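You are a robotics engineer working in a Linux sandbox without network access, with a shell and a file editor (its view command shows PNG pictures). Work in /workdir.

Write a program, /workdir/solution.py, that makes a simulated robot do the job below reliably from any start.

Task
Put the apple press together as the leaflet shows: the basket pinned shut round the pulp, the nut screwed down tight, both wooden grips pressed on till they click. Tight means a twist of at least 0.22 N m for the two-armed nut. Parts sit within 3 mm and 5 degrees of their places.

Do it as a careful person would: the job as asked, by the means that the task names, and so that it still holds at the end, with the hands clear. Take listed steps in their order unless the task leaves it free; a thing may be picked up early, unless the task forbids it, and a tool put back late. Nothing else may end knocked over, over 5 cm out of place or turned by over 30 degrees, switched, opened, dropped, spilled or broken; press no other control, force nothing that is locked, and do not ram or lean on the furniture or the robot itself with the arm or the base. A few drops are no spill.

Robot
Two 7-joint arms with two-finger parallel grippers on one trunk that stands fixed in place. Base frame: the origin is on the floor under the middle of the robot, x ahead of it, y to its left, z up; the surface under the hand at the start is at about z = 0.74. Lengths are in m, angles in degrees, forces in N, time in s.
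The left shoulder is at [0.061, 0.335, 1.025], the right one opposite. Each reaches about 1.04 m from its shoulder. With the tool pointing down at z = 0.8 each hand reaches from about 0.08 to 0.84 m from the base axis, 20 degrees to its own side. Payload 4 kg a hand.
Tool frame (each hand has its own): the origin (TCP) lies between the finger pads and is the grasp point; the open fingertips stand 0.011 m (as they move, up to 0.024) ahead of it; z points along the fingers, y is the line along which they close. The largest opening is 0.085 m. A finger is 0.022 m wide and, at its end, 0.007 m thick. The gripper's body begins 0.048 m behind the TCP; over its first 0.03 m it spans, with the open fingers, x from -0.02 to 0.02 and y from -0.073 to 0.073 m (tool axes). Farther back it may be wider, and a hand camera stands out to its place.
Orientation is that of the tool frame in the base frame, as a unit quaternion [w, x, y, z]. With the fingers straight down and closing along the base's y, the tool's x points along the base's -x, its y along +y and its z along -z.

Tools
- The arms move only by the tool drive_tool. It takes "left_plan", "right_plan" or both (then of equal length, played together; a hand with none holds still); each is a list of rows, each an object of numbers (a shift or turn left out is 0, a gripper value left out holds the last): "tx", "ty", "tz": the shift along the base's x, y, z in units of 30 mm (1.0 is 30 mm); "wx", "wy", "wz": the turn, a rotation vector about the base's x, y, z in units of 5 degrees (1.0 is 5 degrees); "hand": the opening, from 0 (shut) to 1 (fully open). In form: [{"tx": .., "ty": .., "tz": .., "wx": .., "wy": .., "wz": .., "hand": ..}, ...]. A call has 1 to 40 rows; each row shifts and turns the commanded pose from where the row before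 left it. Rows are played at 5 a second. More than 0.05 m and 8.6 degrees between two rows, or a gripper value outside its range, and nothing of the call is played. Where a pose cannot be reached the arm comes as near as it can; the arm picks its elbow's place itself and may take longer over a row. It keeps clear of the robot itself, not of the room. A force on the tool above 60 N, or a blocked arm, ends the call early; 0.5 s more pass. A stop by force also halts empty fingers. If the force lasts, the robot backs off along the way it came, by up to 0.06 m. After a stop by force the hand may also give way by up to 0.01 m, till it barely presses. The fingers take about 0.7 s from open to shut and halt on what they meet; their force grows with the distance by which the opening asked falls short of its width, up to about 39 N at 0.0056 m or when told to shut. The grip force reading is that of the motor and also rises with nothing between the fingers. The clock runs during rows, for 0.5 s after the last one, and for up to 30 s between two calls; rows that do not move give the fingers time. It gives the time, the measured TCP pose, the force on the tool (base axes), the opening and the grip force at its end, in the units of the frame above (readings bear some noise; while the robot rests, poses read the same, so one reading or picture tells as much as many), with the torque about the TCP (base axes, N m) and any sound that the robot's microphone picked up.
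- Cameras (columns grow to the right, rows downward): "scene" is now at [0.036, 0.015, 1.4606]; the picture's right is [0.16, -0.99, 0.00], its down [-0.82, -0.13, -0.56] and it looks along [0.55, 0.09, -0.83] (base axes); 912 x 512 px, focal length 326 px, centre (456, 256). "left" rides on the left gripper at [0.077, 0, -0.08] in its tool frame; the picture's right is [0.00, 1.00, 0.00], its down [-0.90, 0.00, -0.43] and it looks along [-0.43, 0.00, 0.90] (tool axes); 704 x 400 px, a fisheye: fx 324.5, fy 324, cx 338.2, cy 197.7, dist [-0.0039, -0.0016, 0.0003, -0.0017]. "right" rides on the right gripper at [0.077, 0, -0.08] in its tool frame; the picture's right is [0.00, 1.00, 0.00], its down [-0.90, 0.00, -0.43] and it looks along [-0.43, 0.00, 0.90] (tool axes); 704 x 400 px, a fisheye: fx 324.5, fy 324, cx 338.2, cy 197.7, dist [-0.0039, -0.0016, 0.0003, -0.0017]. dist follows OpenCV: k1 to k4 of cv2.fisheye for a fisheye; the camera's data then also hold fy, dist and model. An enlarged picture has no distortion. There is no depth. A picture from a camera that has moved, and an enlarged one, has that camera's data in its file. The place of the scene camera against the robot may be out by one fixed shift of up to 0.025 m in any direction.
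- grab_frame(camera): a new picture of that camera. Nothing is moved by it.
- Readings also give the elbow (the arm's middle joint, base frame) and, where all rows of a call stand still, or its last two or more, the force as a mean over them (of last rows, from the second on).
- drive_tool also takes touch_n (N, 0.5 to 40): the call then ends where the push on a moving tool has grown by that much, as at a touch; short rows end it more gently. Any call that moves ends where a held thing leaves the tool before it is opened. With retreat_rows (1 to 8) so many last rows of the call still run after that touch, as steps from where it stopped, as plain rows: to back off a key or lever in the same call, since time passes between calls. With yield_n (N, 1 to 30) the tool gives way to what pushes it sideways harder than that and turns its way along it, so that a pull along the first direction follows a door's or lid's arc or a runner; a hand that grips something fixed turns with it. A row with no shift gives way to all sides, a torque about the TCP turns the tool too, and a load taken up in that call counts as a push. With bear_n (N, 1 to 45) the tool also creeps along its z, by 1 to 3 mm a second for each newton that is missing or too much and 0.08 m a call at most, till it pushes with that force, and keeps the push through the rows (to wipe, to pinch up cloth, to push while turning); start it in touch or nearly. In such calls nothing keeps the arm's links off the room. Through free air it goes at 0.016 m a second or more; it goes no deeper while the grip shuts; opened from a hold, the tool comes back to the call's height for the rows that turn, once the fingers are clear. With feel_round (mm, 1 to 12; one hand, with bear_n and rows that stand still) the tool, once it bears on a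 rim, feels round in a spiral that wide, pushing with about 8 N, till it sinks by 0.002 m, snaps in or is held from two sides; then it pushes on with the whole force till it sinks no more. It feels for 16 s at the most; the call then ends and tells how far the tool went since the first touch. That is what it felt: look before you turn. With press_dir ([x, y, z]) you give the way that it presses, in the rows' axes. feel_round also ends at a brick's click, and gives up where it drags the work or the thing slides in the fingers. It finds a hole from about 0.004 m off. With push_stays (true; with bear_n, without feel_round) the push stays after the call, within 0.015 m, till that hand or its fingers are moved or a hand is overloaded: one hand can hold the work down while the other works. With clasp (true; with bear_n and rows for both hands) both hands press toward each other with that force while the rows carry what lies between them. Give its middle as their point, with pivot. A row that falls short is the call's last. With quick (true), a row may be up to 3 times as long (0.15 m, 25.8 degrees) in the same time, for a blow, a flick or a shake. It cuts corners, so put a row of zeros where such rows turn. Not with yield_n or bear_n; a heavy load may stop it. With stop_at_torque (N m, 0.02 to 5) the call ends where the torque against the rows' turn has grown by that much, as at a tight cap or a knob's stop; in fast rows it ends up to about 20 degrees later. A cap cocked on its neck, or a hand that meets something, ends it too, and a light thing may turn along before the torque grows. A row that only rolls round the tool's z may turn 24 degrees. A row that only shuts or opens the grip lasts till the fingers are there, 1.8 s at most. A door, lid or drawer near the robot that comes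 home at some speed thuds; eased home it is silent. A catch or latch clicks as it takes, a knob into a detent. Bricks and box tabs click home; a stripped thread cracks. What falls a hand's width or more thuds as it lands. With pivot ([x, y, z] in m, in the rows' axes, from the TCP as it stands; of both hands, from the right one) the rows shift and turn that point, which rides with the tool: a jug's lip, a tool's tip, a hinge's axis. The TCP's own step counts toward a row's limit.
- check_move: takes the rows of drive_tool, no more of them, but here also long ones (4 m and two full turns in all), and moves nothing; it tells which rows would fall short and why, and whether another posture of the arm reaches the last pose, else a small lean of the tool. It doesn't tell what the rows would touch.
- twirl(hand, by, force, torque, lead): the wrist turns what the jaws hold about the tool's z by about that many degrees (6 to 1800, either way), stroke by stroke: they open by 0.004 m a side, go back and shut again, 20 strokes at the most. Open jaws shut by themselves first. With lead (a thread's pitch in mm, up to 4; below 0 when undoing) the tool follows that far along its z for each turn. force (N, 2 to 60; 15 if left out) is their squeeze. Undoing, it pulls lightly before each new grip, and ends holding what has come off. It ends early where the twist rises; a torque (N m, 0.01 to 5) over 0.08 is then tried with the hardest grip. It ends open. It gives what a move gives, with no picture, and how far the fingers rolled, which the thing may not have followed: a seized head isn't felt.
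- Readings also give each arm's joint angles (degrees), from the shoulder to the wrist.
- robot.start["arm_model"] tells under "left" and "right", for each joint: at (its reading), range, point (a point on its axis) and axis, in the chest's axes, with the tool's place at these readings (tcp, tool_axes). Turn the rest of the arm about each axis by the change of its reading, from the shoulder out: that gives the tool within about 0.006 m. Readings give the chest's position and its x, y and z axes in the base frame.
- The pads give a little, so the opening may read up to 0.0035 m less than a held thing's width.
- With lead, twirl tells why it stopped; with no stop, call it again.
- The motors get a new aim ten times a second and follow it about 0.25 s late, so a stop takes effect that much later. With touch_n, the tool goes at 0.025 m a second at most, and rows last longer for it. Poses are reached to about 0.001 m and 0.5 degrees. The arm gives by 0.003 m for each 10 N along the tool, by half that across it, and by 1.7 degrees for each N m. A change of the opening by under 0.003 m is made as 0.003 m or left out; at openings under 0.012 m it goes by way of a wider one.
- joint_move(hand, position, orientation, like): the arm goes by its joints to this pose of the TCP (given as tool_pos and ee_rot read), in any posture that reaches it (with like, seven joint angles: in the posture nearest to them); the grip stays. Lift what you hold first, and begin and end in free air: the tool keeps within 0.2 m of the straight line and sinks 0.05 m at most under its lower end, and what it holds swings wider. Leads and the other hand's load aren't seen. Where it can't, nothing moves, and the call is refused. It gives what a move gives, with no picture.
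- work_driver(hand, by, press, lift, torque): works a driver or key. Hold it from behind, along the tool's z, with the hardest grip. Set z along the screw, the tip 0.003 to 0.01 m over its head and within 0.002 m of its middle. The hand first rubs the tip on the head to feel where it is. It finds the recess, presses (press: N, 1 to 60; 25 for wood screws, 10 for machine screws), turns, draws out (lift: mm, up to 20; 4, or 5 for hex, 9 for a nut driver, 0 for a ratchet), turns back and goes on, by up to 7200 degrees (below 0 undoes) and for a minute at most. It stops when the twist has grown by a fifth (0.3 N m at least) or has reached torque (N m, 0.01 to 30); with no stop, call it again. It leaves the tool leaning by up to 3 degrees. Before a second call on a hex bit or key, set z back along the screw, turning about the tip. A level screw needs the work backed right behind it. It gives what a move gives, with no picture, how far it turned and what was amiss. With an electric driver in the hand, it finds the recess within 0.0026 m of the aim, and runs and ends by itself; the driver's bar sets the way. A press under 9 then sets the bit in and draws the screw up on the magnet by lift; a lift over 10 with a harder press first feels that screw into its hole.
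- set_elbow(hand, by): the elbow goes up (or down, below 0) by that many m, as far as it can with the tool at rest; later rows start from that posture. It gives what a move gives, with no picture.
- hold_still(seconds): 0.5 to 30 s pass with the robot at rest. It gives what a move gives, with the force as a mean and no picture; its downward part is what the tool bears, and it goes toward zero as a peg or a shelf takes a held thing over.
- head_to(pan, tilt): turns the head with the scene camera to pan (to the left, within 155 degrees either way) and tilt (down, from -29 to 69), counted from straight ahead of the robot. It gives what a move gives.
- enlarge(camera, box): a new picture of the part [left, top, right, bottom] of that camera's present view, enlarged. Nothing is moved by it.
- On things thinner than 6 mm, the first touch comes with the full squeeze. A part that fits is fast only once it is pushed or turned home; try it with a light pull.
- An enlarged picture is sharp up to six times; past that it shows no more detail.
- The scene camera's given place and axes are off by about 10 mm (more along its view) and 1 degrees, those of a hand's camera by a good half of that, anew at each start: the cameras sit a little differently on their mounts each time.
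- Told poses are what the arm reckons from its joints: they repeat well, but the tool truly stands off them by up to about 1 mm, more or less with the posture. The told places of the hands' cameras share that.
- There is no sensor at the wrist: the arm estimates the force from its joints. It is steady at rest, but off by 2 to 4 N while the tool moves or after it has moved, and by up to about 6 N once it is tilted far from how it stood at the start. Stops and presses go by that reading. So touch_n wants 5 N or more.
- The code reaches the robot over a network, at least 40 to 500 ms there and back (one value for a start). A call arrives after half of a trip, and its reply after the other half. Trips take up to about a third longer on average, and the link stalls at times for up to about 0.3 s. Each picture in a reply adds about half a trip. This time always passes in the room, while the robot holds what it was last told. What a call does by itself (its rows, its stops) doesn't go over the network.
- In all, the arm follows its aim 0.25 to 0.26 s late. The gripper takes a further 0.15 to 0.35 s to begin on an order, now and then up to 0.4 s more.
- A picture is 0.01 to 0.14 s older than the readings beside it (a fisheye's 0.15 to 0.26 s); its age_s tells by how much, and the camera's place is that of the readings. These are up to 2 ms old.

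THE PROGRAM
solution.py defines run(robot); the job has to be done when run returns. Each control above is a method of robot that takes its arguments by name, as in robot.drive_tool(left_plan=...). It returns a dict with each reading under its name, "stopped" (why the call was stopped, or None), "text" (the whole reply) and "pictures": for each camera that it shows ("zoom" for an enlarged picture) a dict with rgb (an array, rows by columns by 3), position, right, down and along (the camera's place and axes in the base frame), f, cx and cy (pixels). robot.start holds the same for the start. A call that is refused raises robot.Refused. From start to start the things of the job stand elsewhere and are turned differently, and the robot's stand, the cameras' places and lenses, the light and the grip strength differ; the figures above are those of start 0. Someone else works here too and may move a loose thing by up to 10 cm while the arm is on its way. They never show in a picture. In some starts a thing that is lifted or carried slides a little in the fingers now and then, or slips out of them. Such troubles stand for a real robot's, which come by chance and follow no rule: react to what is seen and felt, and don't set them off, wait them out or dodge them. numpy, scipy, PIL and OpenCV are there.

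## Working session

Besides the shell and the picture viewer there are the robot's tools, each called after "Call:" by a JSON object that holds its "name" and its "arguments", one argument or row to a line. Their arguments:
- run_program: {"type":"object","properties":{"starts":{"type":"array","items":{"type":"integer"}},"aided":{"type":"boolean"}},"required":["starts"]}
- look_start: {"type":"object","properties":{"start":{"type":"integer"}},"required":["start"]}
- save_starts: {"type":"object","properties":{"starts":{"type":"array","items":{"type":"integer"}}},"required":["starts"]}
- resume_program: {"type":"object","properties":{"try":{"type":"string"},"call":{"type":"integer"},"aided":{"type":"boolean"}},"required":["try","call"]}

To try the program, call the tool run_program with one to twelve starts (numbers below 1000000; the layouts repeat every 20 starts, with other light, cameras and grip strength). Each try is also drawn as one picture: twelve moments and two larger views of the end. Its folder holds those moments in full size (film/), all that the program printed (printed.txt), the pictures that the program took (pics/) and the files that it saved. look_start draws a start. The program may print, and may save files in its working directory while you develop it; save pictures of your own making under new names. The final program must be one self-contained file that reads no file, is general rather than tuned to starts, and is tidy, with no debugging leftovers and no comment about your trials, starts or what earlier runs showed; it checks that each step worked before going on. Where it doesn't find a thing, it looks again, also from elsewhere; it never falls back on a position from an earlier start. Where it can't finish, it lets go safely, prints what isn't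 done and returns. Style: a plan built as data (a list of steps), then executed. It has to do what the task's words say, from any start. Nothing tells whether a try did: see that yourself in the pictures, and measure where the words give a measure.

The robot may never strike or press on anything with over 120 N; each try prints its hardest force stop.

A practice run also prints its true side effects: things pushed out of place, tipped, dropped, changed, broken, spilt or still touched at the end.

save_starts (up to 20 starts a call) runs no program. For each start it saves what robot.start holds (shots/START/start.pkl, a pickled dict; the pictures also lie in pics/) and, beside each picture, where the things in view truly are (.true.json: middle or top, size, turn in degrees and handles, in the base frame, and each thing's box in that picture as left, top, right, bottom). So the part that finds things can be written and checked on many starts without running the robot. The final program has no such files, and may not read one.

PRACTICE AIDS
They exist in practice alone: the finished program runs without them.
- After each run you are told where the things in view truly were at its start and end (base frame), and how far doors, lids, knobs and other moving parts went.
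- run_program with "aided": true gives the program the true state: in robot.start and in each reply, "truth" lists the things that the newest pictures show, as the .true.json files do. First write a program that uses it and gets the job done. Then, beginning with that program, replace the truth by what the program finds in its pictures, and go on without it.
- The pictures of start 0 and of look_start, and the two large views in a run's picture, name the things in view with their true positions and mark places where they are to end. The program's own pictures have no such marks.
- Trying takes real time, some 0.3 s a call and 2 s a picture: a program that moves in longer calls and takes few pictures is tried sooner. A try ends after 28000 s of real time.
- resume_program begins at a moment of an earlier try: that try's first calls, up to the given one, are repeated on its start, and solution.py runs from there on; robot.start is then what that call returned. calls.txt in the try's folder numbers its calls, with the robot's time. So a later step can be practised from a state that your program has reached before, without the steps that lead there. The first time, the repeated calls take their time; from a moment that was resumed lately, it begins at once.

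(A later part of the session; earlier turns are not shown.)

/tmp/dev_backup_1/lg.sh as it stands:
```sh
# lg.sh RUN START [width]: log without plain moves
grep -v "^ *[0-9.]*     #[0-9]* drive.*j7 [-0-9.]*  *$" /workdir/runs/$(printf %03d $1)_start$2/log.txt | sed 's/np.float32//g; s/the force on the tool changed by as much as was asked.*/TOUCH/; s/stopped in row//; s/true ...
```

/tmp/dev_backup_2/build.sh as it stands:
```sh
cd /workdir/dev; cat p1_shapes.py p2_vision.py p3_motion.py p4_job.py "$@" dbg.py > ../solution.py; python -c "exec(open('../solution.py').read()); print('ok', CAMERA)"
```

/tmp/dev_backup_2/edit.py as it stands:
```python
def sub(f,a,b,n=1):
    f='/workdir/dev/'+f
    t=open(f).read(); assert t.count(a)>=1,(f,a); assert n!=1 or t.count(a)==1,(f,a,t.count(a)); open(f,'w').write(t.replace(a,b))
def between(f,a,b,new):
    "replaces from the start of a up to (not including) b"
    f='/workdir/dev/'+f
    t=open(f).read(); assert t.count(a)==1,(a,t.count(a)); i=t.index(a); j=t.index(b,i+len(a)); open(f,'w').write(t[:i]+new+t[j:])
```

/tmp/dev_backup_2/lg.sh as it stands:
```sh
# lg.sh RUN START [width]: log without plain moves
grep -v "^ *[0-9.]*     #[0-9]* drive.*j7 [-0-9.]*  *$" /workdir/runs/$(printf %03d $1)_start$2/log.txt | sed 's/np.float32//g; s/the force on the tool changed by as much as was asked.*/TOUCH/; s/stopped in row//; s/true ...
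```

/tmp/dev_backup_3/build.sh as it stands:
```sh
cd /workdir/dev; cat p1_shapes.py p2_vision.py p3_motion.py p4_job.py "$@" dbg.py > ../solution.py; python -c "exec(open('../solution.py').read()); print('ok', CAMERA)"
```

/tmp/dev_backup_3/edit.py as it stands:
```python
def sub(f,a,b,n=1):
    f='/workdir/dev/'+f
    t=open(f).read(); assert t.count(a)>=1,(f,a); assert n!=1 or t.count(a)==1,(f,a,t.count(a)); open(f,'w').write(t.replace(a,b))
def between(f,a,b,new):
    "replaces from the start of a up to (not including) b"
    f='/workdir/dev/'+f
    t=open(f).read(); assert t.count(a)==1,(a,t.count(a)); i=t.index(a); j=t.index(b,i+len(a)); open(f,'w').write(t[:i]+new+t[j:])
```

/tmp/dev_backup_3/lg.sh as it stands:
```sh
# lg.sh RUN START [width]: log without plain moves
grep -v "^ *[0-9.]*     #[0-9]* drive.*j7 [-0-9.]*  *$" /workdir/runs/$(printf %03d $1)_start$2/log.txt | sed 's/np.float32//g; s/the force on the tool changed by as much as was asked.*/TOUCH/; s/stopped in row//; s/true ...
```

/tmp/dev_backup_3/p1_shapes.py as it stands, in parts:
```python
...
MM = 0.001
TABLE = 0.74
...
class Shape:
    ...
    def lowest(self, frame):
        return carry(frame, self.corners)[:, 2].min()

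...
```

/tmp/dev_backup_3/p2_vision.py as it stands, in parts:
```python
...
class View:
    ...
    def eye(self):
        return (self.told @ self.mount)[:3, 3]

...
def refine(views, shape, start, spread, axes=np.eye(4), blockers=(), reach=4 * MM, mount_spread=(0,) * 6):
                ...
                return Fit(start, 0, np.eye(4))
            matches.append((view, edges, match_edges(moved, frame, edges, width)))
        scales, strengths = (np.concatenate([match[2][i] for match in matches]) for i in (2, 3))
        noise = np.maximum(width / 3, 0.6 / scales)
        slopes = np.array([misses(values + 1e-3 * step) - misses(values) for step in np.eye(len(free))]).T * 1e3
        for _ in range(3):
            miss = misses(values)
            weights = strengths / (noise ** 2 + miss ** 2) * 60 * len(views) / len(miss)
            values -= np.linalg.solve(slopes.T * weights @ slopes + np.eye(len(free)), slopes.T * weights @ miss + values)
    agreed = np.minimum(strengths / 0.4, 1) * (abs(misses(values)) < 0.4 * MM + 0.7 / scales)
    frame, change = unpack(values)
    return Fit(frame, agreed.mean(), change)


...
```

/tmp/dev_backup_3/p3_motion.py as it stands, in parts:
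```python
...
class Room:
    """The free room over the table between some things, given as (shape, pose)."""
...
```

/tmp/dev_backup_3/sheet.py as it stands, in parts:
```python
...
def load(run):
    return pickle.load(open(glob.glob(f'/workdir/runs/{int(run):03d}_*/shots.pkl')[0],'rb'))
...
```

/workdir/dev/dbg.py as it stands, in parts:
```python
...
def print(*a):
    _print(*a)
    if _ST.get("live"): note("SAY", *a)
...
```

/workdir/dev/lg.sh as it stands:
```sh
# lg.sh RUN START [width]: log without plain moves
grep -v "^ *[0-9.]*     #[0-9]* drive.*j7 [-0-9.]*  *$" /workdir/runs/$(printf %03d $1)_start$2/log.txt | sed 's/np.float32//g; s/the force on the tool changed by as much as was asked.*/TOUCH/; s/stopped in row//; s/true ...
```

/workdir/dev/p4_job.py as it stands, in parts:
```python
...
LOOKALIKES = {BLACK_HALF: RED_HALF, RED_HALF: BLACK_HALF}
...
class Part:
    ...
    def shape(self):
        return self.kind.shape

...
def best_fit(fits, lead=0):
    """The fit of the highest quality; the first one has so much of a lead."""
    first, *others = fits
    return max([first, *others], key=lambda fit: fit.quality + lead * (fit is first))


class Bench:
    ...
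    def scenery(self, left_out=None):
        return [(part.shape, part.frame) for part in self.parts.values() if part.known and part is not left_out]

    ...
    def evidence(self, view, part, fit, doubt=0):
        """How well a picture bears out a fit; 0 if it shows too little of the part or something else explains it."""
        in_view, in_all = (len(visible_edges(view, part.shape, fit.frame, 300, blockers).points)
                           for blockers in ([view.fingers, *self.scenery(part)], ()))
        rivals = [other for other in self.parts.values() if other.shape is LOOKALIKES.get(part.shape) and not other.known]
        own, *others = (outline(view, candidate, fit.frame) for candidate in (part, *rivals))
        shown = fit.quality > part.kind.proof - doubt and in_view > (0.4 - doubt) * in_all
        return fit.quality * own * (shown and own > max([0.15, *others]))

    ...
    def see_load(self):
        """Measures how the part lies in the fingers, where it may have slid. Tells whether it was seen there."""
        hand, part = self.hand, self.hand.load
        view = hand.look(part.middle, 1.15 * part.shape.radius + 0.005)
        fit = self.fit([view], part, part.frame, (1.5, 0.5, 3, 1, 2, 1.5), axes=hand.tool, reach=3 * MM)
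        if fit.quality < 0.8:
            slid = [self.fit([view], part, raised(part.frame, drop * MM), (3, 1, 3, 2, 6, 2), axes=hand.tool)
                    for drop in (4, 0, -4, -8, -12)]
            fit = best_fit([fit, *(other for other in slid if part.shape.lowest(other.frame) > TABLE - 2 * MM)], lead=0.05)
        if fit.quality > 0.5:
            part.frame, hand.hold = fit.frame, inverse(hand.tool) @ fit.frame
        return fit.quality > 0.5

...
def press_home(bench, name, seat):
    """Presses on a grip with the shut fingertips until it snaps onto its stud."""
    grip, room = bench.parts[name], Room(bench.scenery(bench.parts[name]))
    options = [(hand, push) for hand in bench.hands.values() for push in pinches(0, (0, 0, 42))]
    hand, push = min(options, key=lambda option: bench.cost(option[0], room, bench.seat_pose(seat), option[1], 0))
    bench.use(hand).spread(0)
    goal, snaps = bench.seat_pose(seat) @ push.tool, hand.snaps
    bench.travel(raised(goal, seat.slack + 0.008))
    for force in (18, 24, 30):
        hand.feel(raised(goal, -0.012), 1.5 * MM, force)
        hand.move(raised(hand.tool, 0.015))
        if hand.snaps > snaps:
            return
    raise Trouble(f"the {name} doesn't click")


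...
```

```bash
cd /workdir; cat dev/rp.py | head -40; ls runs/026_start58 | head; ls runs/026_start58/pics | head -30; awk 'length>120 {print FILENAME": "FNR": "length}' dev/p[1-4]*.py; python -m pyflakes --version; df -h /workdir | tail -1
```

```text
# offline helpers on a recorded run
import glob,pickle,sys,os,time
src=''.join(open('/workdir/dev/'+f).read() for f in ('p1_shapes.py','p2_vision.py','p3_motion.py','p4_job.py','dbg.py'))
exec(src)
from sheet import sheet
_ST['log']='/tmp/replay.txt'
def rec(run):
    a,*b=str(run).split('.'); d=glob.glob(f'/workdir/runs/{int(a):03d}_start'+(b[0] if b else '*'))[0]; return pickle.load(open(d+'/rec.pkl','rb'))
def dec(r):
    r=dict(r); r['pictures']={c:{**p,'rgb':cv2.imdecode(p['rgb'],1)} for c,p in r['pictures'].items()}; return r
def overlay(v,items,up=1,blockers=()):
    im=cv2.resize(v.lens['rgb'],None,fx=up,fy=up,interpolation=cv2.INTER_CUBIC)
    im=(255*(im/255.)**.75).astype(np.uint8)
    for s,T,*col in items:
        e=visible_edges(v,s,T,3000,[v.fingers,*blockers] if v.fingers else [])
        for (x,y),r in zip(v.project(carry(T,e.points)),e.rim): cv2.circle(im,(int((x+.5)*up),int((y+.5)*up)),1,col[0] if col else (0,255,255) if r else (255,255,0),-1)
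    return im
class Stop(BaseException): pass
class Fake:
    Refused=RuntimeError
    def __init__(s,run,until=10**9): s.start,s.rec=rec(run); s.i=0; s.until=until
    def __getattr__(s,name):
        def f(**k):
            if s.i>=min(len(s.rec),s.until): raise Stop('end')
            n,kk,r=s.rec[s.i]; s.i+=1
            if n!=name: raise Stop(f'diverged at {s.i}: {n} vs {name}')
            return dec(r)
        return f
def replay(run_no,until=10**9):
    F=[]; open(_ST['log'],'w'); _ST.update(n=0,rec=[],hook=lambda views,shape,start,fit,a,k:F.append(dict(n=_ST['n'],views=views,shape=shape,start=start,fit=fit,a=a,k=k,truth=_ST['truth'])))
    try: run(Fake(run_no,until))
    except Stop as e: print(e)
    return F
def show(F,ns,cols=3,w=640):
    ims=[]
    for n in ns:
        L=[f for f in F if f['n']==n]; by={}
        for f in L:
            if id(f['shape']) not in by or f['fit'].quality>by[id(f['shape'])]['fit'].quality: by[id(f['shape'])]=f
        v=L[0]['views'][-1]; im=overlay(v,[])
calls.txt
film
film.png
log.txt
pics
printed.txt
rec.pkl
solution.py
states.pkl
000_left.json
000_left.png
000_right.json
000_right.png
000_scene.json
000_scene.png
006_zoom.json
006_zoom.png
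010_zoom.json
010_zoom.png
013_zoom.json
013_zoom.png
016_zoom.json
016_zoom.png
018_zoom.json
018_zoom.png
023_zoom.json
023_zoom.png
025_zoom.json
025_zoom.png
028_zoom.json
028_zoom.png
030_zoom.json
030_zoom.png
034_zoom.json
034_zoom.png
035_zoom.json
035_zoom.png
036_zoom.json
036_zoom.png
dev/p2_vision.py: 209: 122
dev/p4_job.py: 269: 122
dev/p4_job.py: 509: 123
/dev/vda        252G   17G   65G  21% /
python3.13: No module named pyflakes
```

```bash
cd /workdir; for s in 40 47 51; do sh dev/lg.sh 25 $s 160 | grep -i 'leaflet' | head -4; done
```

```text
  68.4   fit #26 LEAFLET q 0.66 [801.4 112.2 740. ] yaw -4.7 tilt 0.0 d [-3.6  1.2 -0. ] | E [ 3.4 -0.8 -0. ] yaw 0.3 tt 0
  68.4   fit #26 LEAFLET q 0.66 [801.4 111.9 740. ] yaw -4.7 tilt 0.0 d [ 1.4  5.8 -0. ] | E [ 3.4 -1.1 -0. ] yaw 0.3 tt 0
  68.4   > evidence leaflet 0.43 q 0.66 score 0.65 share 0.46 tilt 0 [773. 115. 872.]  cpu 0.0
  63.2   fit #26 LEAFLET q 0.39 [769.  166.6 740. ] yaw 7.2 tilt 0.0 d [ 3.2 -2.3 -0. ] | E [-4.  -5.4 -0. ] yaw 1.2 tt 0
  63.2   fit #26 LEAFLET q 0.35 [770.8 176.  740. ] yaw 4.6 tilt 0.0 d [-0.1 -1.   0. ] | E [-2.2  4.   0. ] yaw -1.4 tt 0
  63.2   > evidence leaflet 0.00 q 0.39 score 0.51 share 0.70 tilt 0 [741. 163. 872.]  cpu 0.0
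  63.2   fit #27 LEAFLET q 0.19 [486.5 -98.4 740. ] yaw -36.0 tilt 0.0 d [-1.1  0.  -0. ] | E [-286.5 -270.4   -0. ] yaw -42.0 tt 0
  74.2   fit #26 LEAFLET q 0.38 [782.8  82.6 740. ] yaw -9.4 tilt 0.0 d [ 4.  -0.5  0. ] | E [-2.2 -5.4  0. ] yaw 0.6 tt 0
  74.2   fit #26 LEAFLET q 0.67 [785.6  86.7 740. ] yaw -10.3 tilt 0.0 d [ 1.9  3.6 -0. ] | E [ 0.6 -1.3 -0. ] yaw -0.3 tt 0
  74.2   > evidence leaflet 0.35 q 0.67 score 0.53 share 0.43 tilt 0 [758.  92. 872.]  cpu 0.0
```

```bash
cd /workdir; cat > dev/leaf.py <<'E'
import json,glob,cv2,numpy as np
ims=[]
for s in range(20):
    d=f'/workdir/shots/{s}/pics/'
    f=sorted(glob.glob(d+'*scene.png'))[0]; T=json.load(open(f.replace('.png','.true.json')))
    T=T if isinstance(T,list) else T.get('things',T)
    t=[t for t in T if 'leaflet' in t['name']][0]
    b=t.get('box') or t.get('box_px'); im=cv2.imread(f)
    l,tp,r,bt=[int(x) for x in b]
    c=im[max(tp-3,0):bt+3,max(l-3,0):r+3]
    c=cv2.resize(c,(480,300),interpolation=cv2.INTER_CUBIC); cv2.putText(c,str(s),(5,20),0,.7,(0,0,255),2); ims.append(c)
cv2.imwrite('/tmp/a.png',np.vstack([np.hstack(ims[i:i+4]) for i in range(0,20,4)]))
E
rm -f /tmp/a.png; python dev/leaf.py; ls shots/0 shots/0/pics
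```

```text
shots/0:
pics
start.pkl

shots/0/pics:
000_left.json
000_left.png
000_left.true.json
000_right.json
000_right.png
000_right.true.json
000_scene.json
000_scene.png
000_scene.true.jsonTraceback (most recent call last):
  File "/workdir/dev/leaf.py", line 7, in <module>
    t=[t for t in T if 'leaflet' in t['name']][0]
      ~~~~~~~~~~~~~~~~~~~~~~~~~~~~~~~~~~~~~~~~^^^
IndexError: list index out of range
```

View /tmp/a.png

```text
The path /tmp/a.png does not exist. Please provide a valid path.
```

```bash
cd /workdir; cat > dev/leaf.py <<'E'
import json,glob,cv2,numpy as np
ims=[]
for s in range(20):
    d=f'/workdir/shots/{s}/pics/'
    f=sorted(glob.glob(d+'*scene.png'))[0]; T=json.load(open(f.replace('.png','.true.json')))
    T=T if isinstance(T,list) else T.get('things',T)
    t=[t for t in T if 'leaflet' in t['name']]; im=cv2.imread(f)
    if t:
        t=t[0]; b=t.get('box') or t.get('box_px')
        l,tp,r,bt=[int(x) for x in b]
    else: l,tp,r,bt=300,0,620,200
    c=im[max(tp-3,0):bt+3,max(l-3,0):r+3]
    c=cv2.resize(c,(480,300),interpolation=cv2.INTER_CUBIC); cv2.putText(c,str(s),(5,20),0,.7,(0,0,255),2); ims.append(c)
cv2.imwrite('/tmp/a.png',np.vstack([np.hstack(ims[i:i+4]) for i in range(0,20,4)]))
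E
rm -f /tmp/a.png; python dev/leaf.py; ls -la /tmp/a.png
```

```text
-rw-r--r-- 1 agent agent 4670496 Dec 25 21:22 /tmp/a.png
```

View /tmp/a.png

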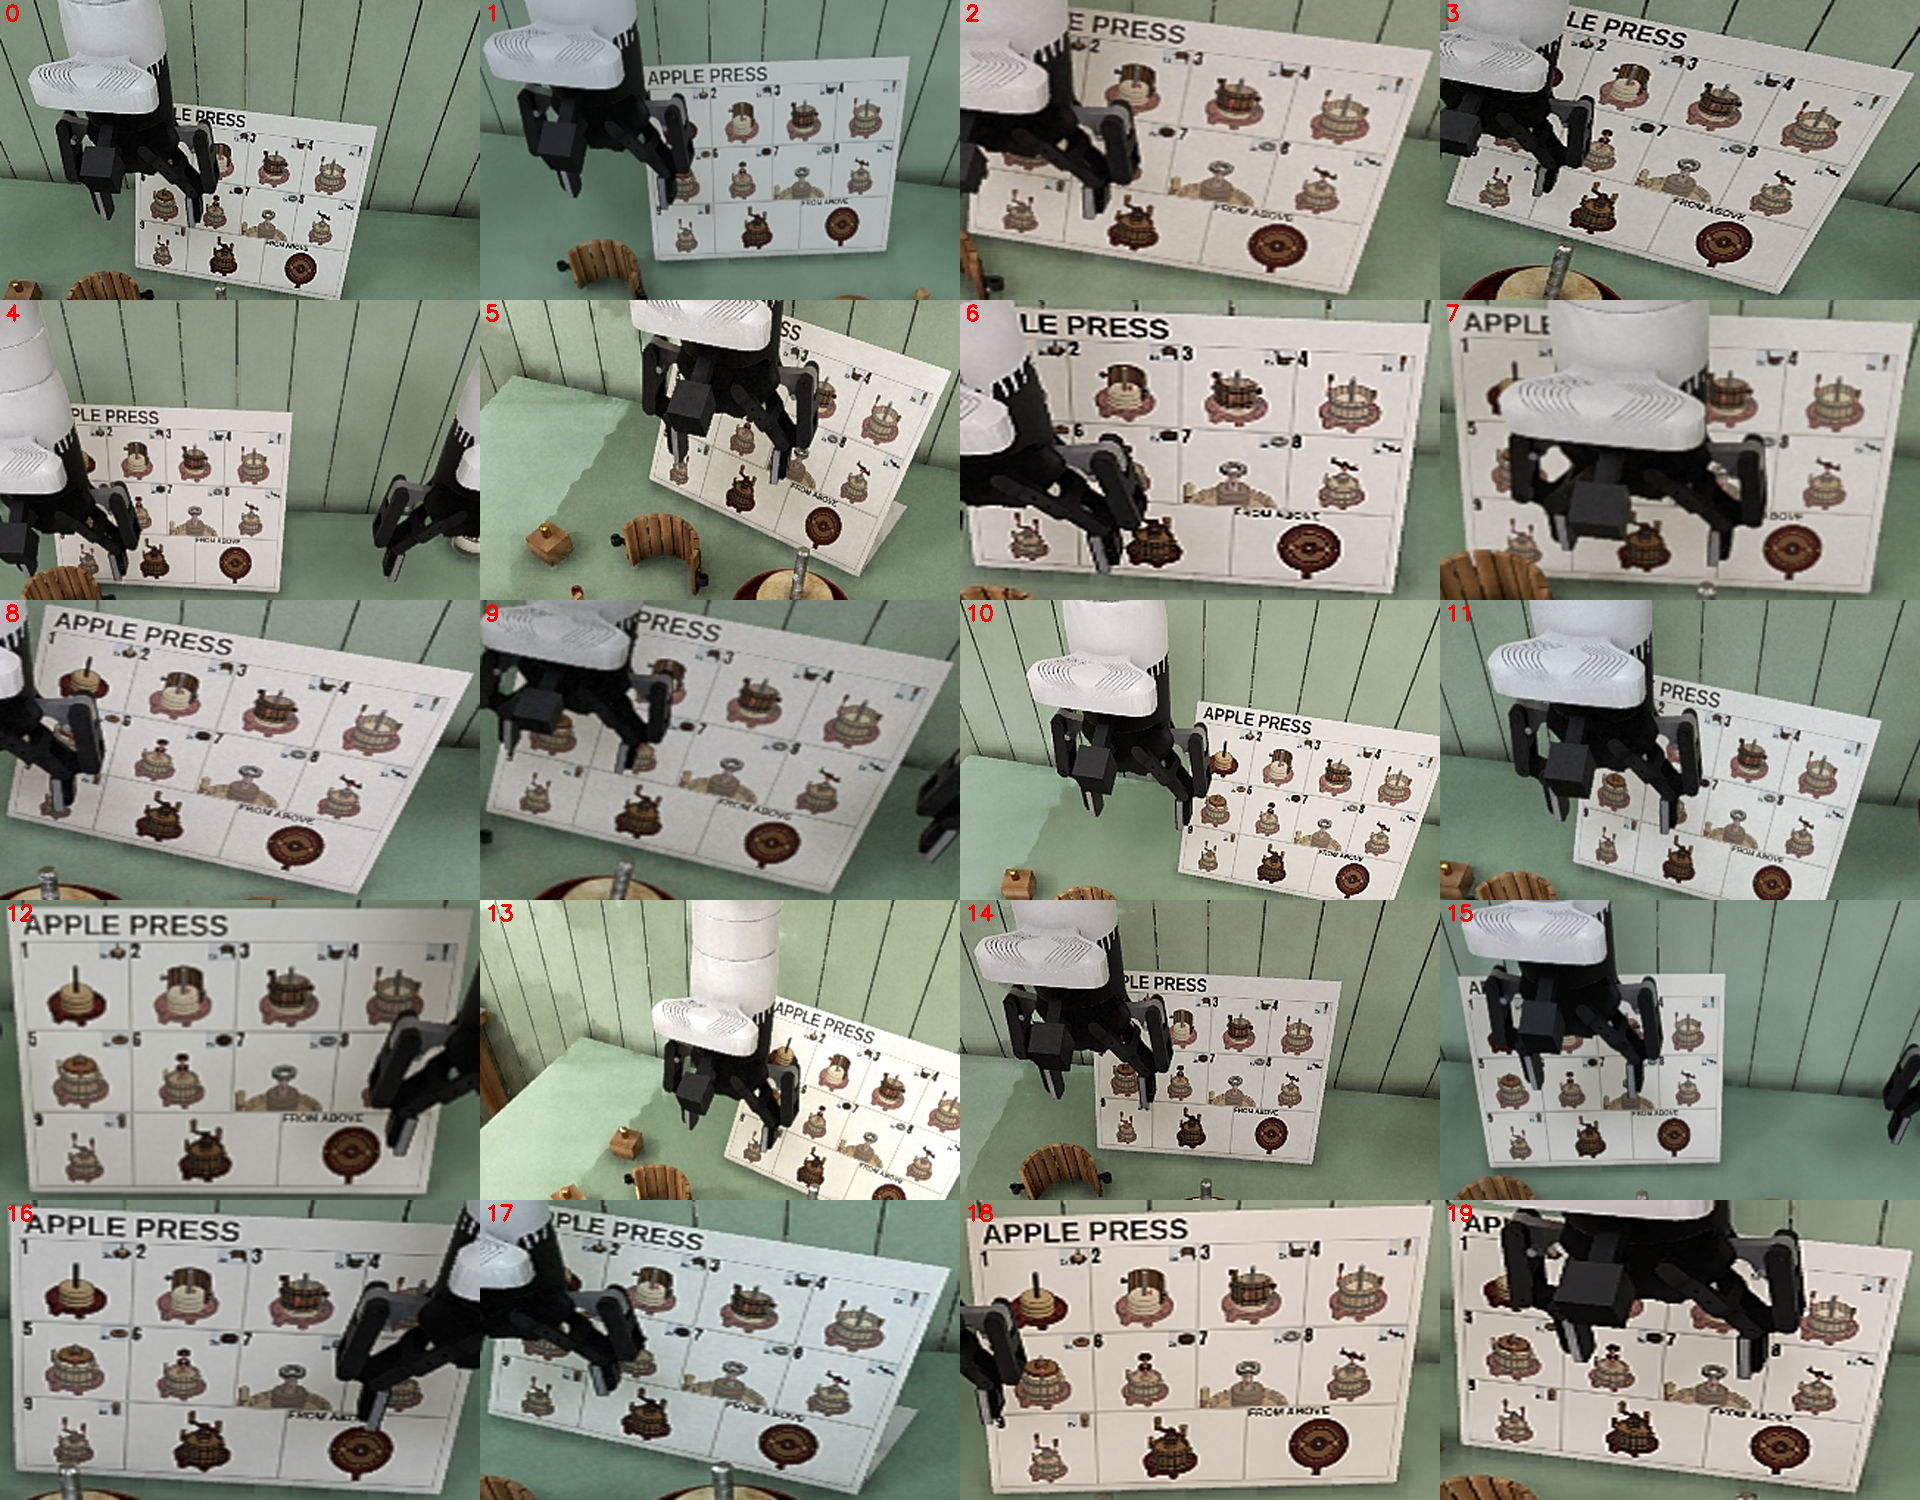

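```bash
cd /workdir/dev; python - <<'E'
from edit import *
sub('p2_vision.py','''            values -= np.linalg.solve(slopes.T * weights @ slopes + np.eye(len(free)), slopes.T * weights @ miss + values)
''','''            pulls = slopes.T * weights
            values -= np.linalg.solve(pulls @ slopes + np.eye(len(free)), pulls @ miss + values)
''')
sub('p4_job.py','''        rivals = [other for other in self.parts.values() if other.shape is LOOKALIKES.get(part.shape) and not other.known]
''','''        lookalike = LOOKALIKES.get(part.shape)
        rivals = [other for other in self.parts.values() if other.shape is lookalike and not other.known]
''')
sub('p4_job.py','''            fit = best_fit([fit, *(other for other in slid if part.shape.lowest(other.frame) > TABLE - 2 * MM)], lead=0.05)
''','''            slid = [other for other in slid if part.shape.lowest(other.frame) > TABLE - 2 * MM]
            fit = best_fit([fit, *slid], lead=0.05)
''')
E
awk 'length>120 {print FILENAME": "FNR": "length}' p[1-4]*.py
cat p1_shapes.py p2_vision.py p3_motion.py p4_job.py > /tmp/final.py
python - <<'E'
import ast,collections,re
src=open('/tmp/final.py').read(); t=ast.parse(src)
uses=collections.Counter()
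for n in ast.walk(t):
    if isinstance(n,ast.Name) and isinstance(n.ctx,ast.Load): uses[n.id]+=1
    if isinstance(n,ast.Attribute) and isinstance(n.ctx,ast.Load): uses[n.attr]+=1
    if isinstance(n,ast.keyword) and n.arg: uses['kw:'+n.arg]+=1
for n in ast.walk(t):
    if isinstance(n,(ast.FunctionDef,ast.ClassDef)) and not uses[n.name] and not n.name.startswith('__'): print('unused def',n.name)
    if isinstance(n,(ast.Import,ast.ImportFrom)):
        for a in n.names:
            if not uses[a.asname or a.name]: print('unused import',a.name)
    if isinstance(n,ast.Name) and isinstance(n.ctx,ast.Store) and not uses[n.id] and n.id!='_': print('unused name',n.id,n.lineno)
    if isinstance(n,ast.Attribute) and isinstance(n.ctx,ast.Store) and not uses[n.attr]: print('unused attr',n.attr,n.lineno)
    if isinstance(n,ast.FunctionDef):
        loc={m.id for m in ast.walk(n) if isinstance(m,ast.Name) and isinstance(m.ctx,ast.Load)}
        for a in n.args.args:
            if a.arg not in loc and a.arg!='self': print('unused arg',n.name,a.arg)
        for m in ast.walk(n):
            if isinstance(m,ast.Name) and isinstance(m.ctx,ast.Store) and m.id not in loc and m.id!='_': print('unused local',n.name,m.id)
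E
sh build.sh
```

```text
unused local press_home grip
unused def run
unused name grip 1353
ok [[ 0.   -0.9  -0.43  0.08]
 [ 1.    0.    0.    0.  ]
 [ 0.   -0.43  0.9  -0.08]
 [ 0.    0.    0.    1.  ]]
```

```bash
cd /workdir/dev; python - <<'E'
from edit import *
sub('p4_job.py','''    grip, room = bench.parts[name], Room(bench.scenery(bench.parts[name]))
''','''    room = Room(bench.scenery(bench.parts[name]))
''')
E
sh build.sh
```

```text
ok [[ 0.   -0.9  -0.43  0.08]
 [ 1.    0.    0.    0.  ]
 [ 0.   -0.43  0.9  -0.08]
 [ 0.    0.    0.    1.  ]]
```

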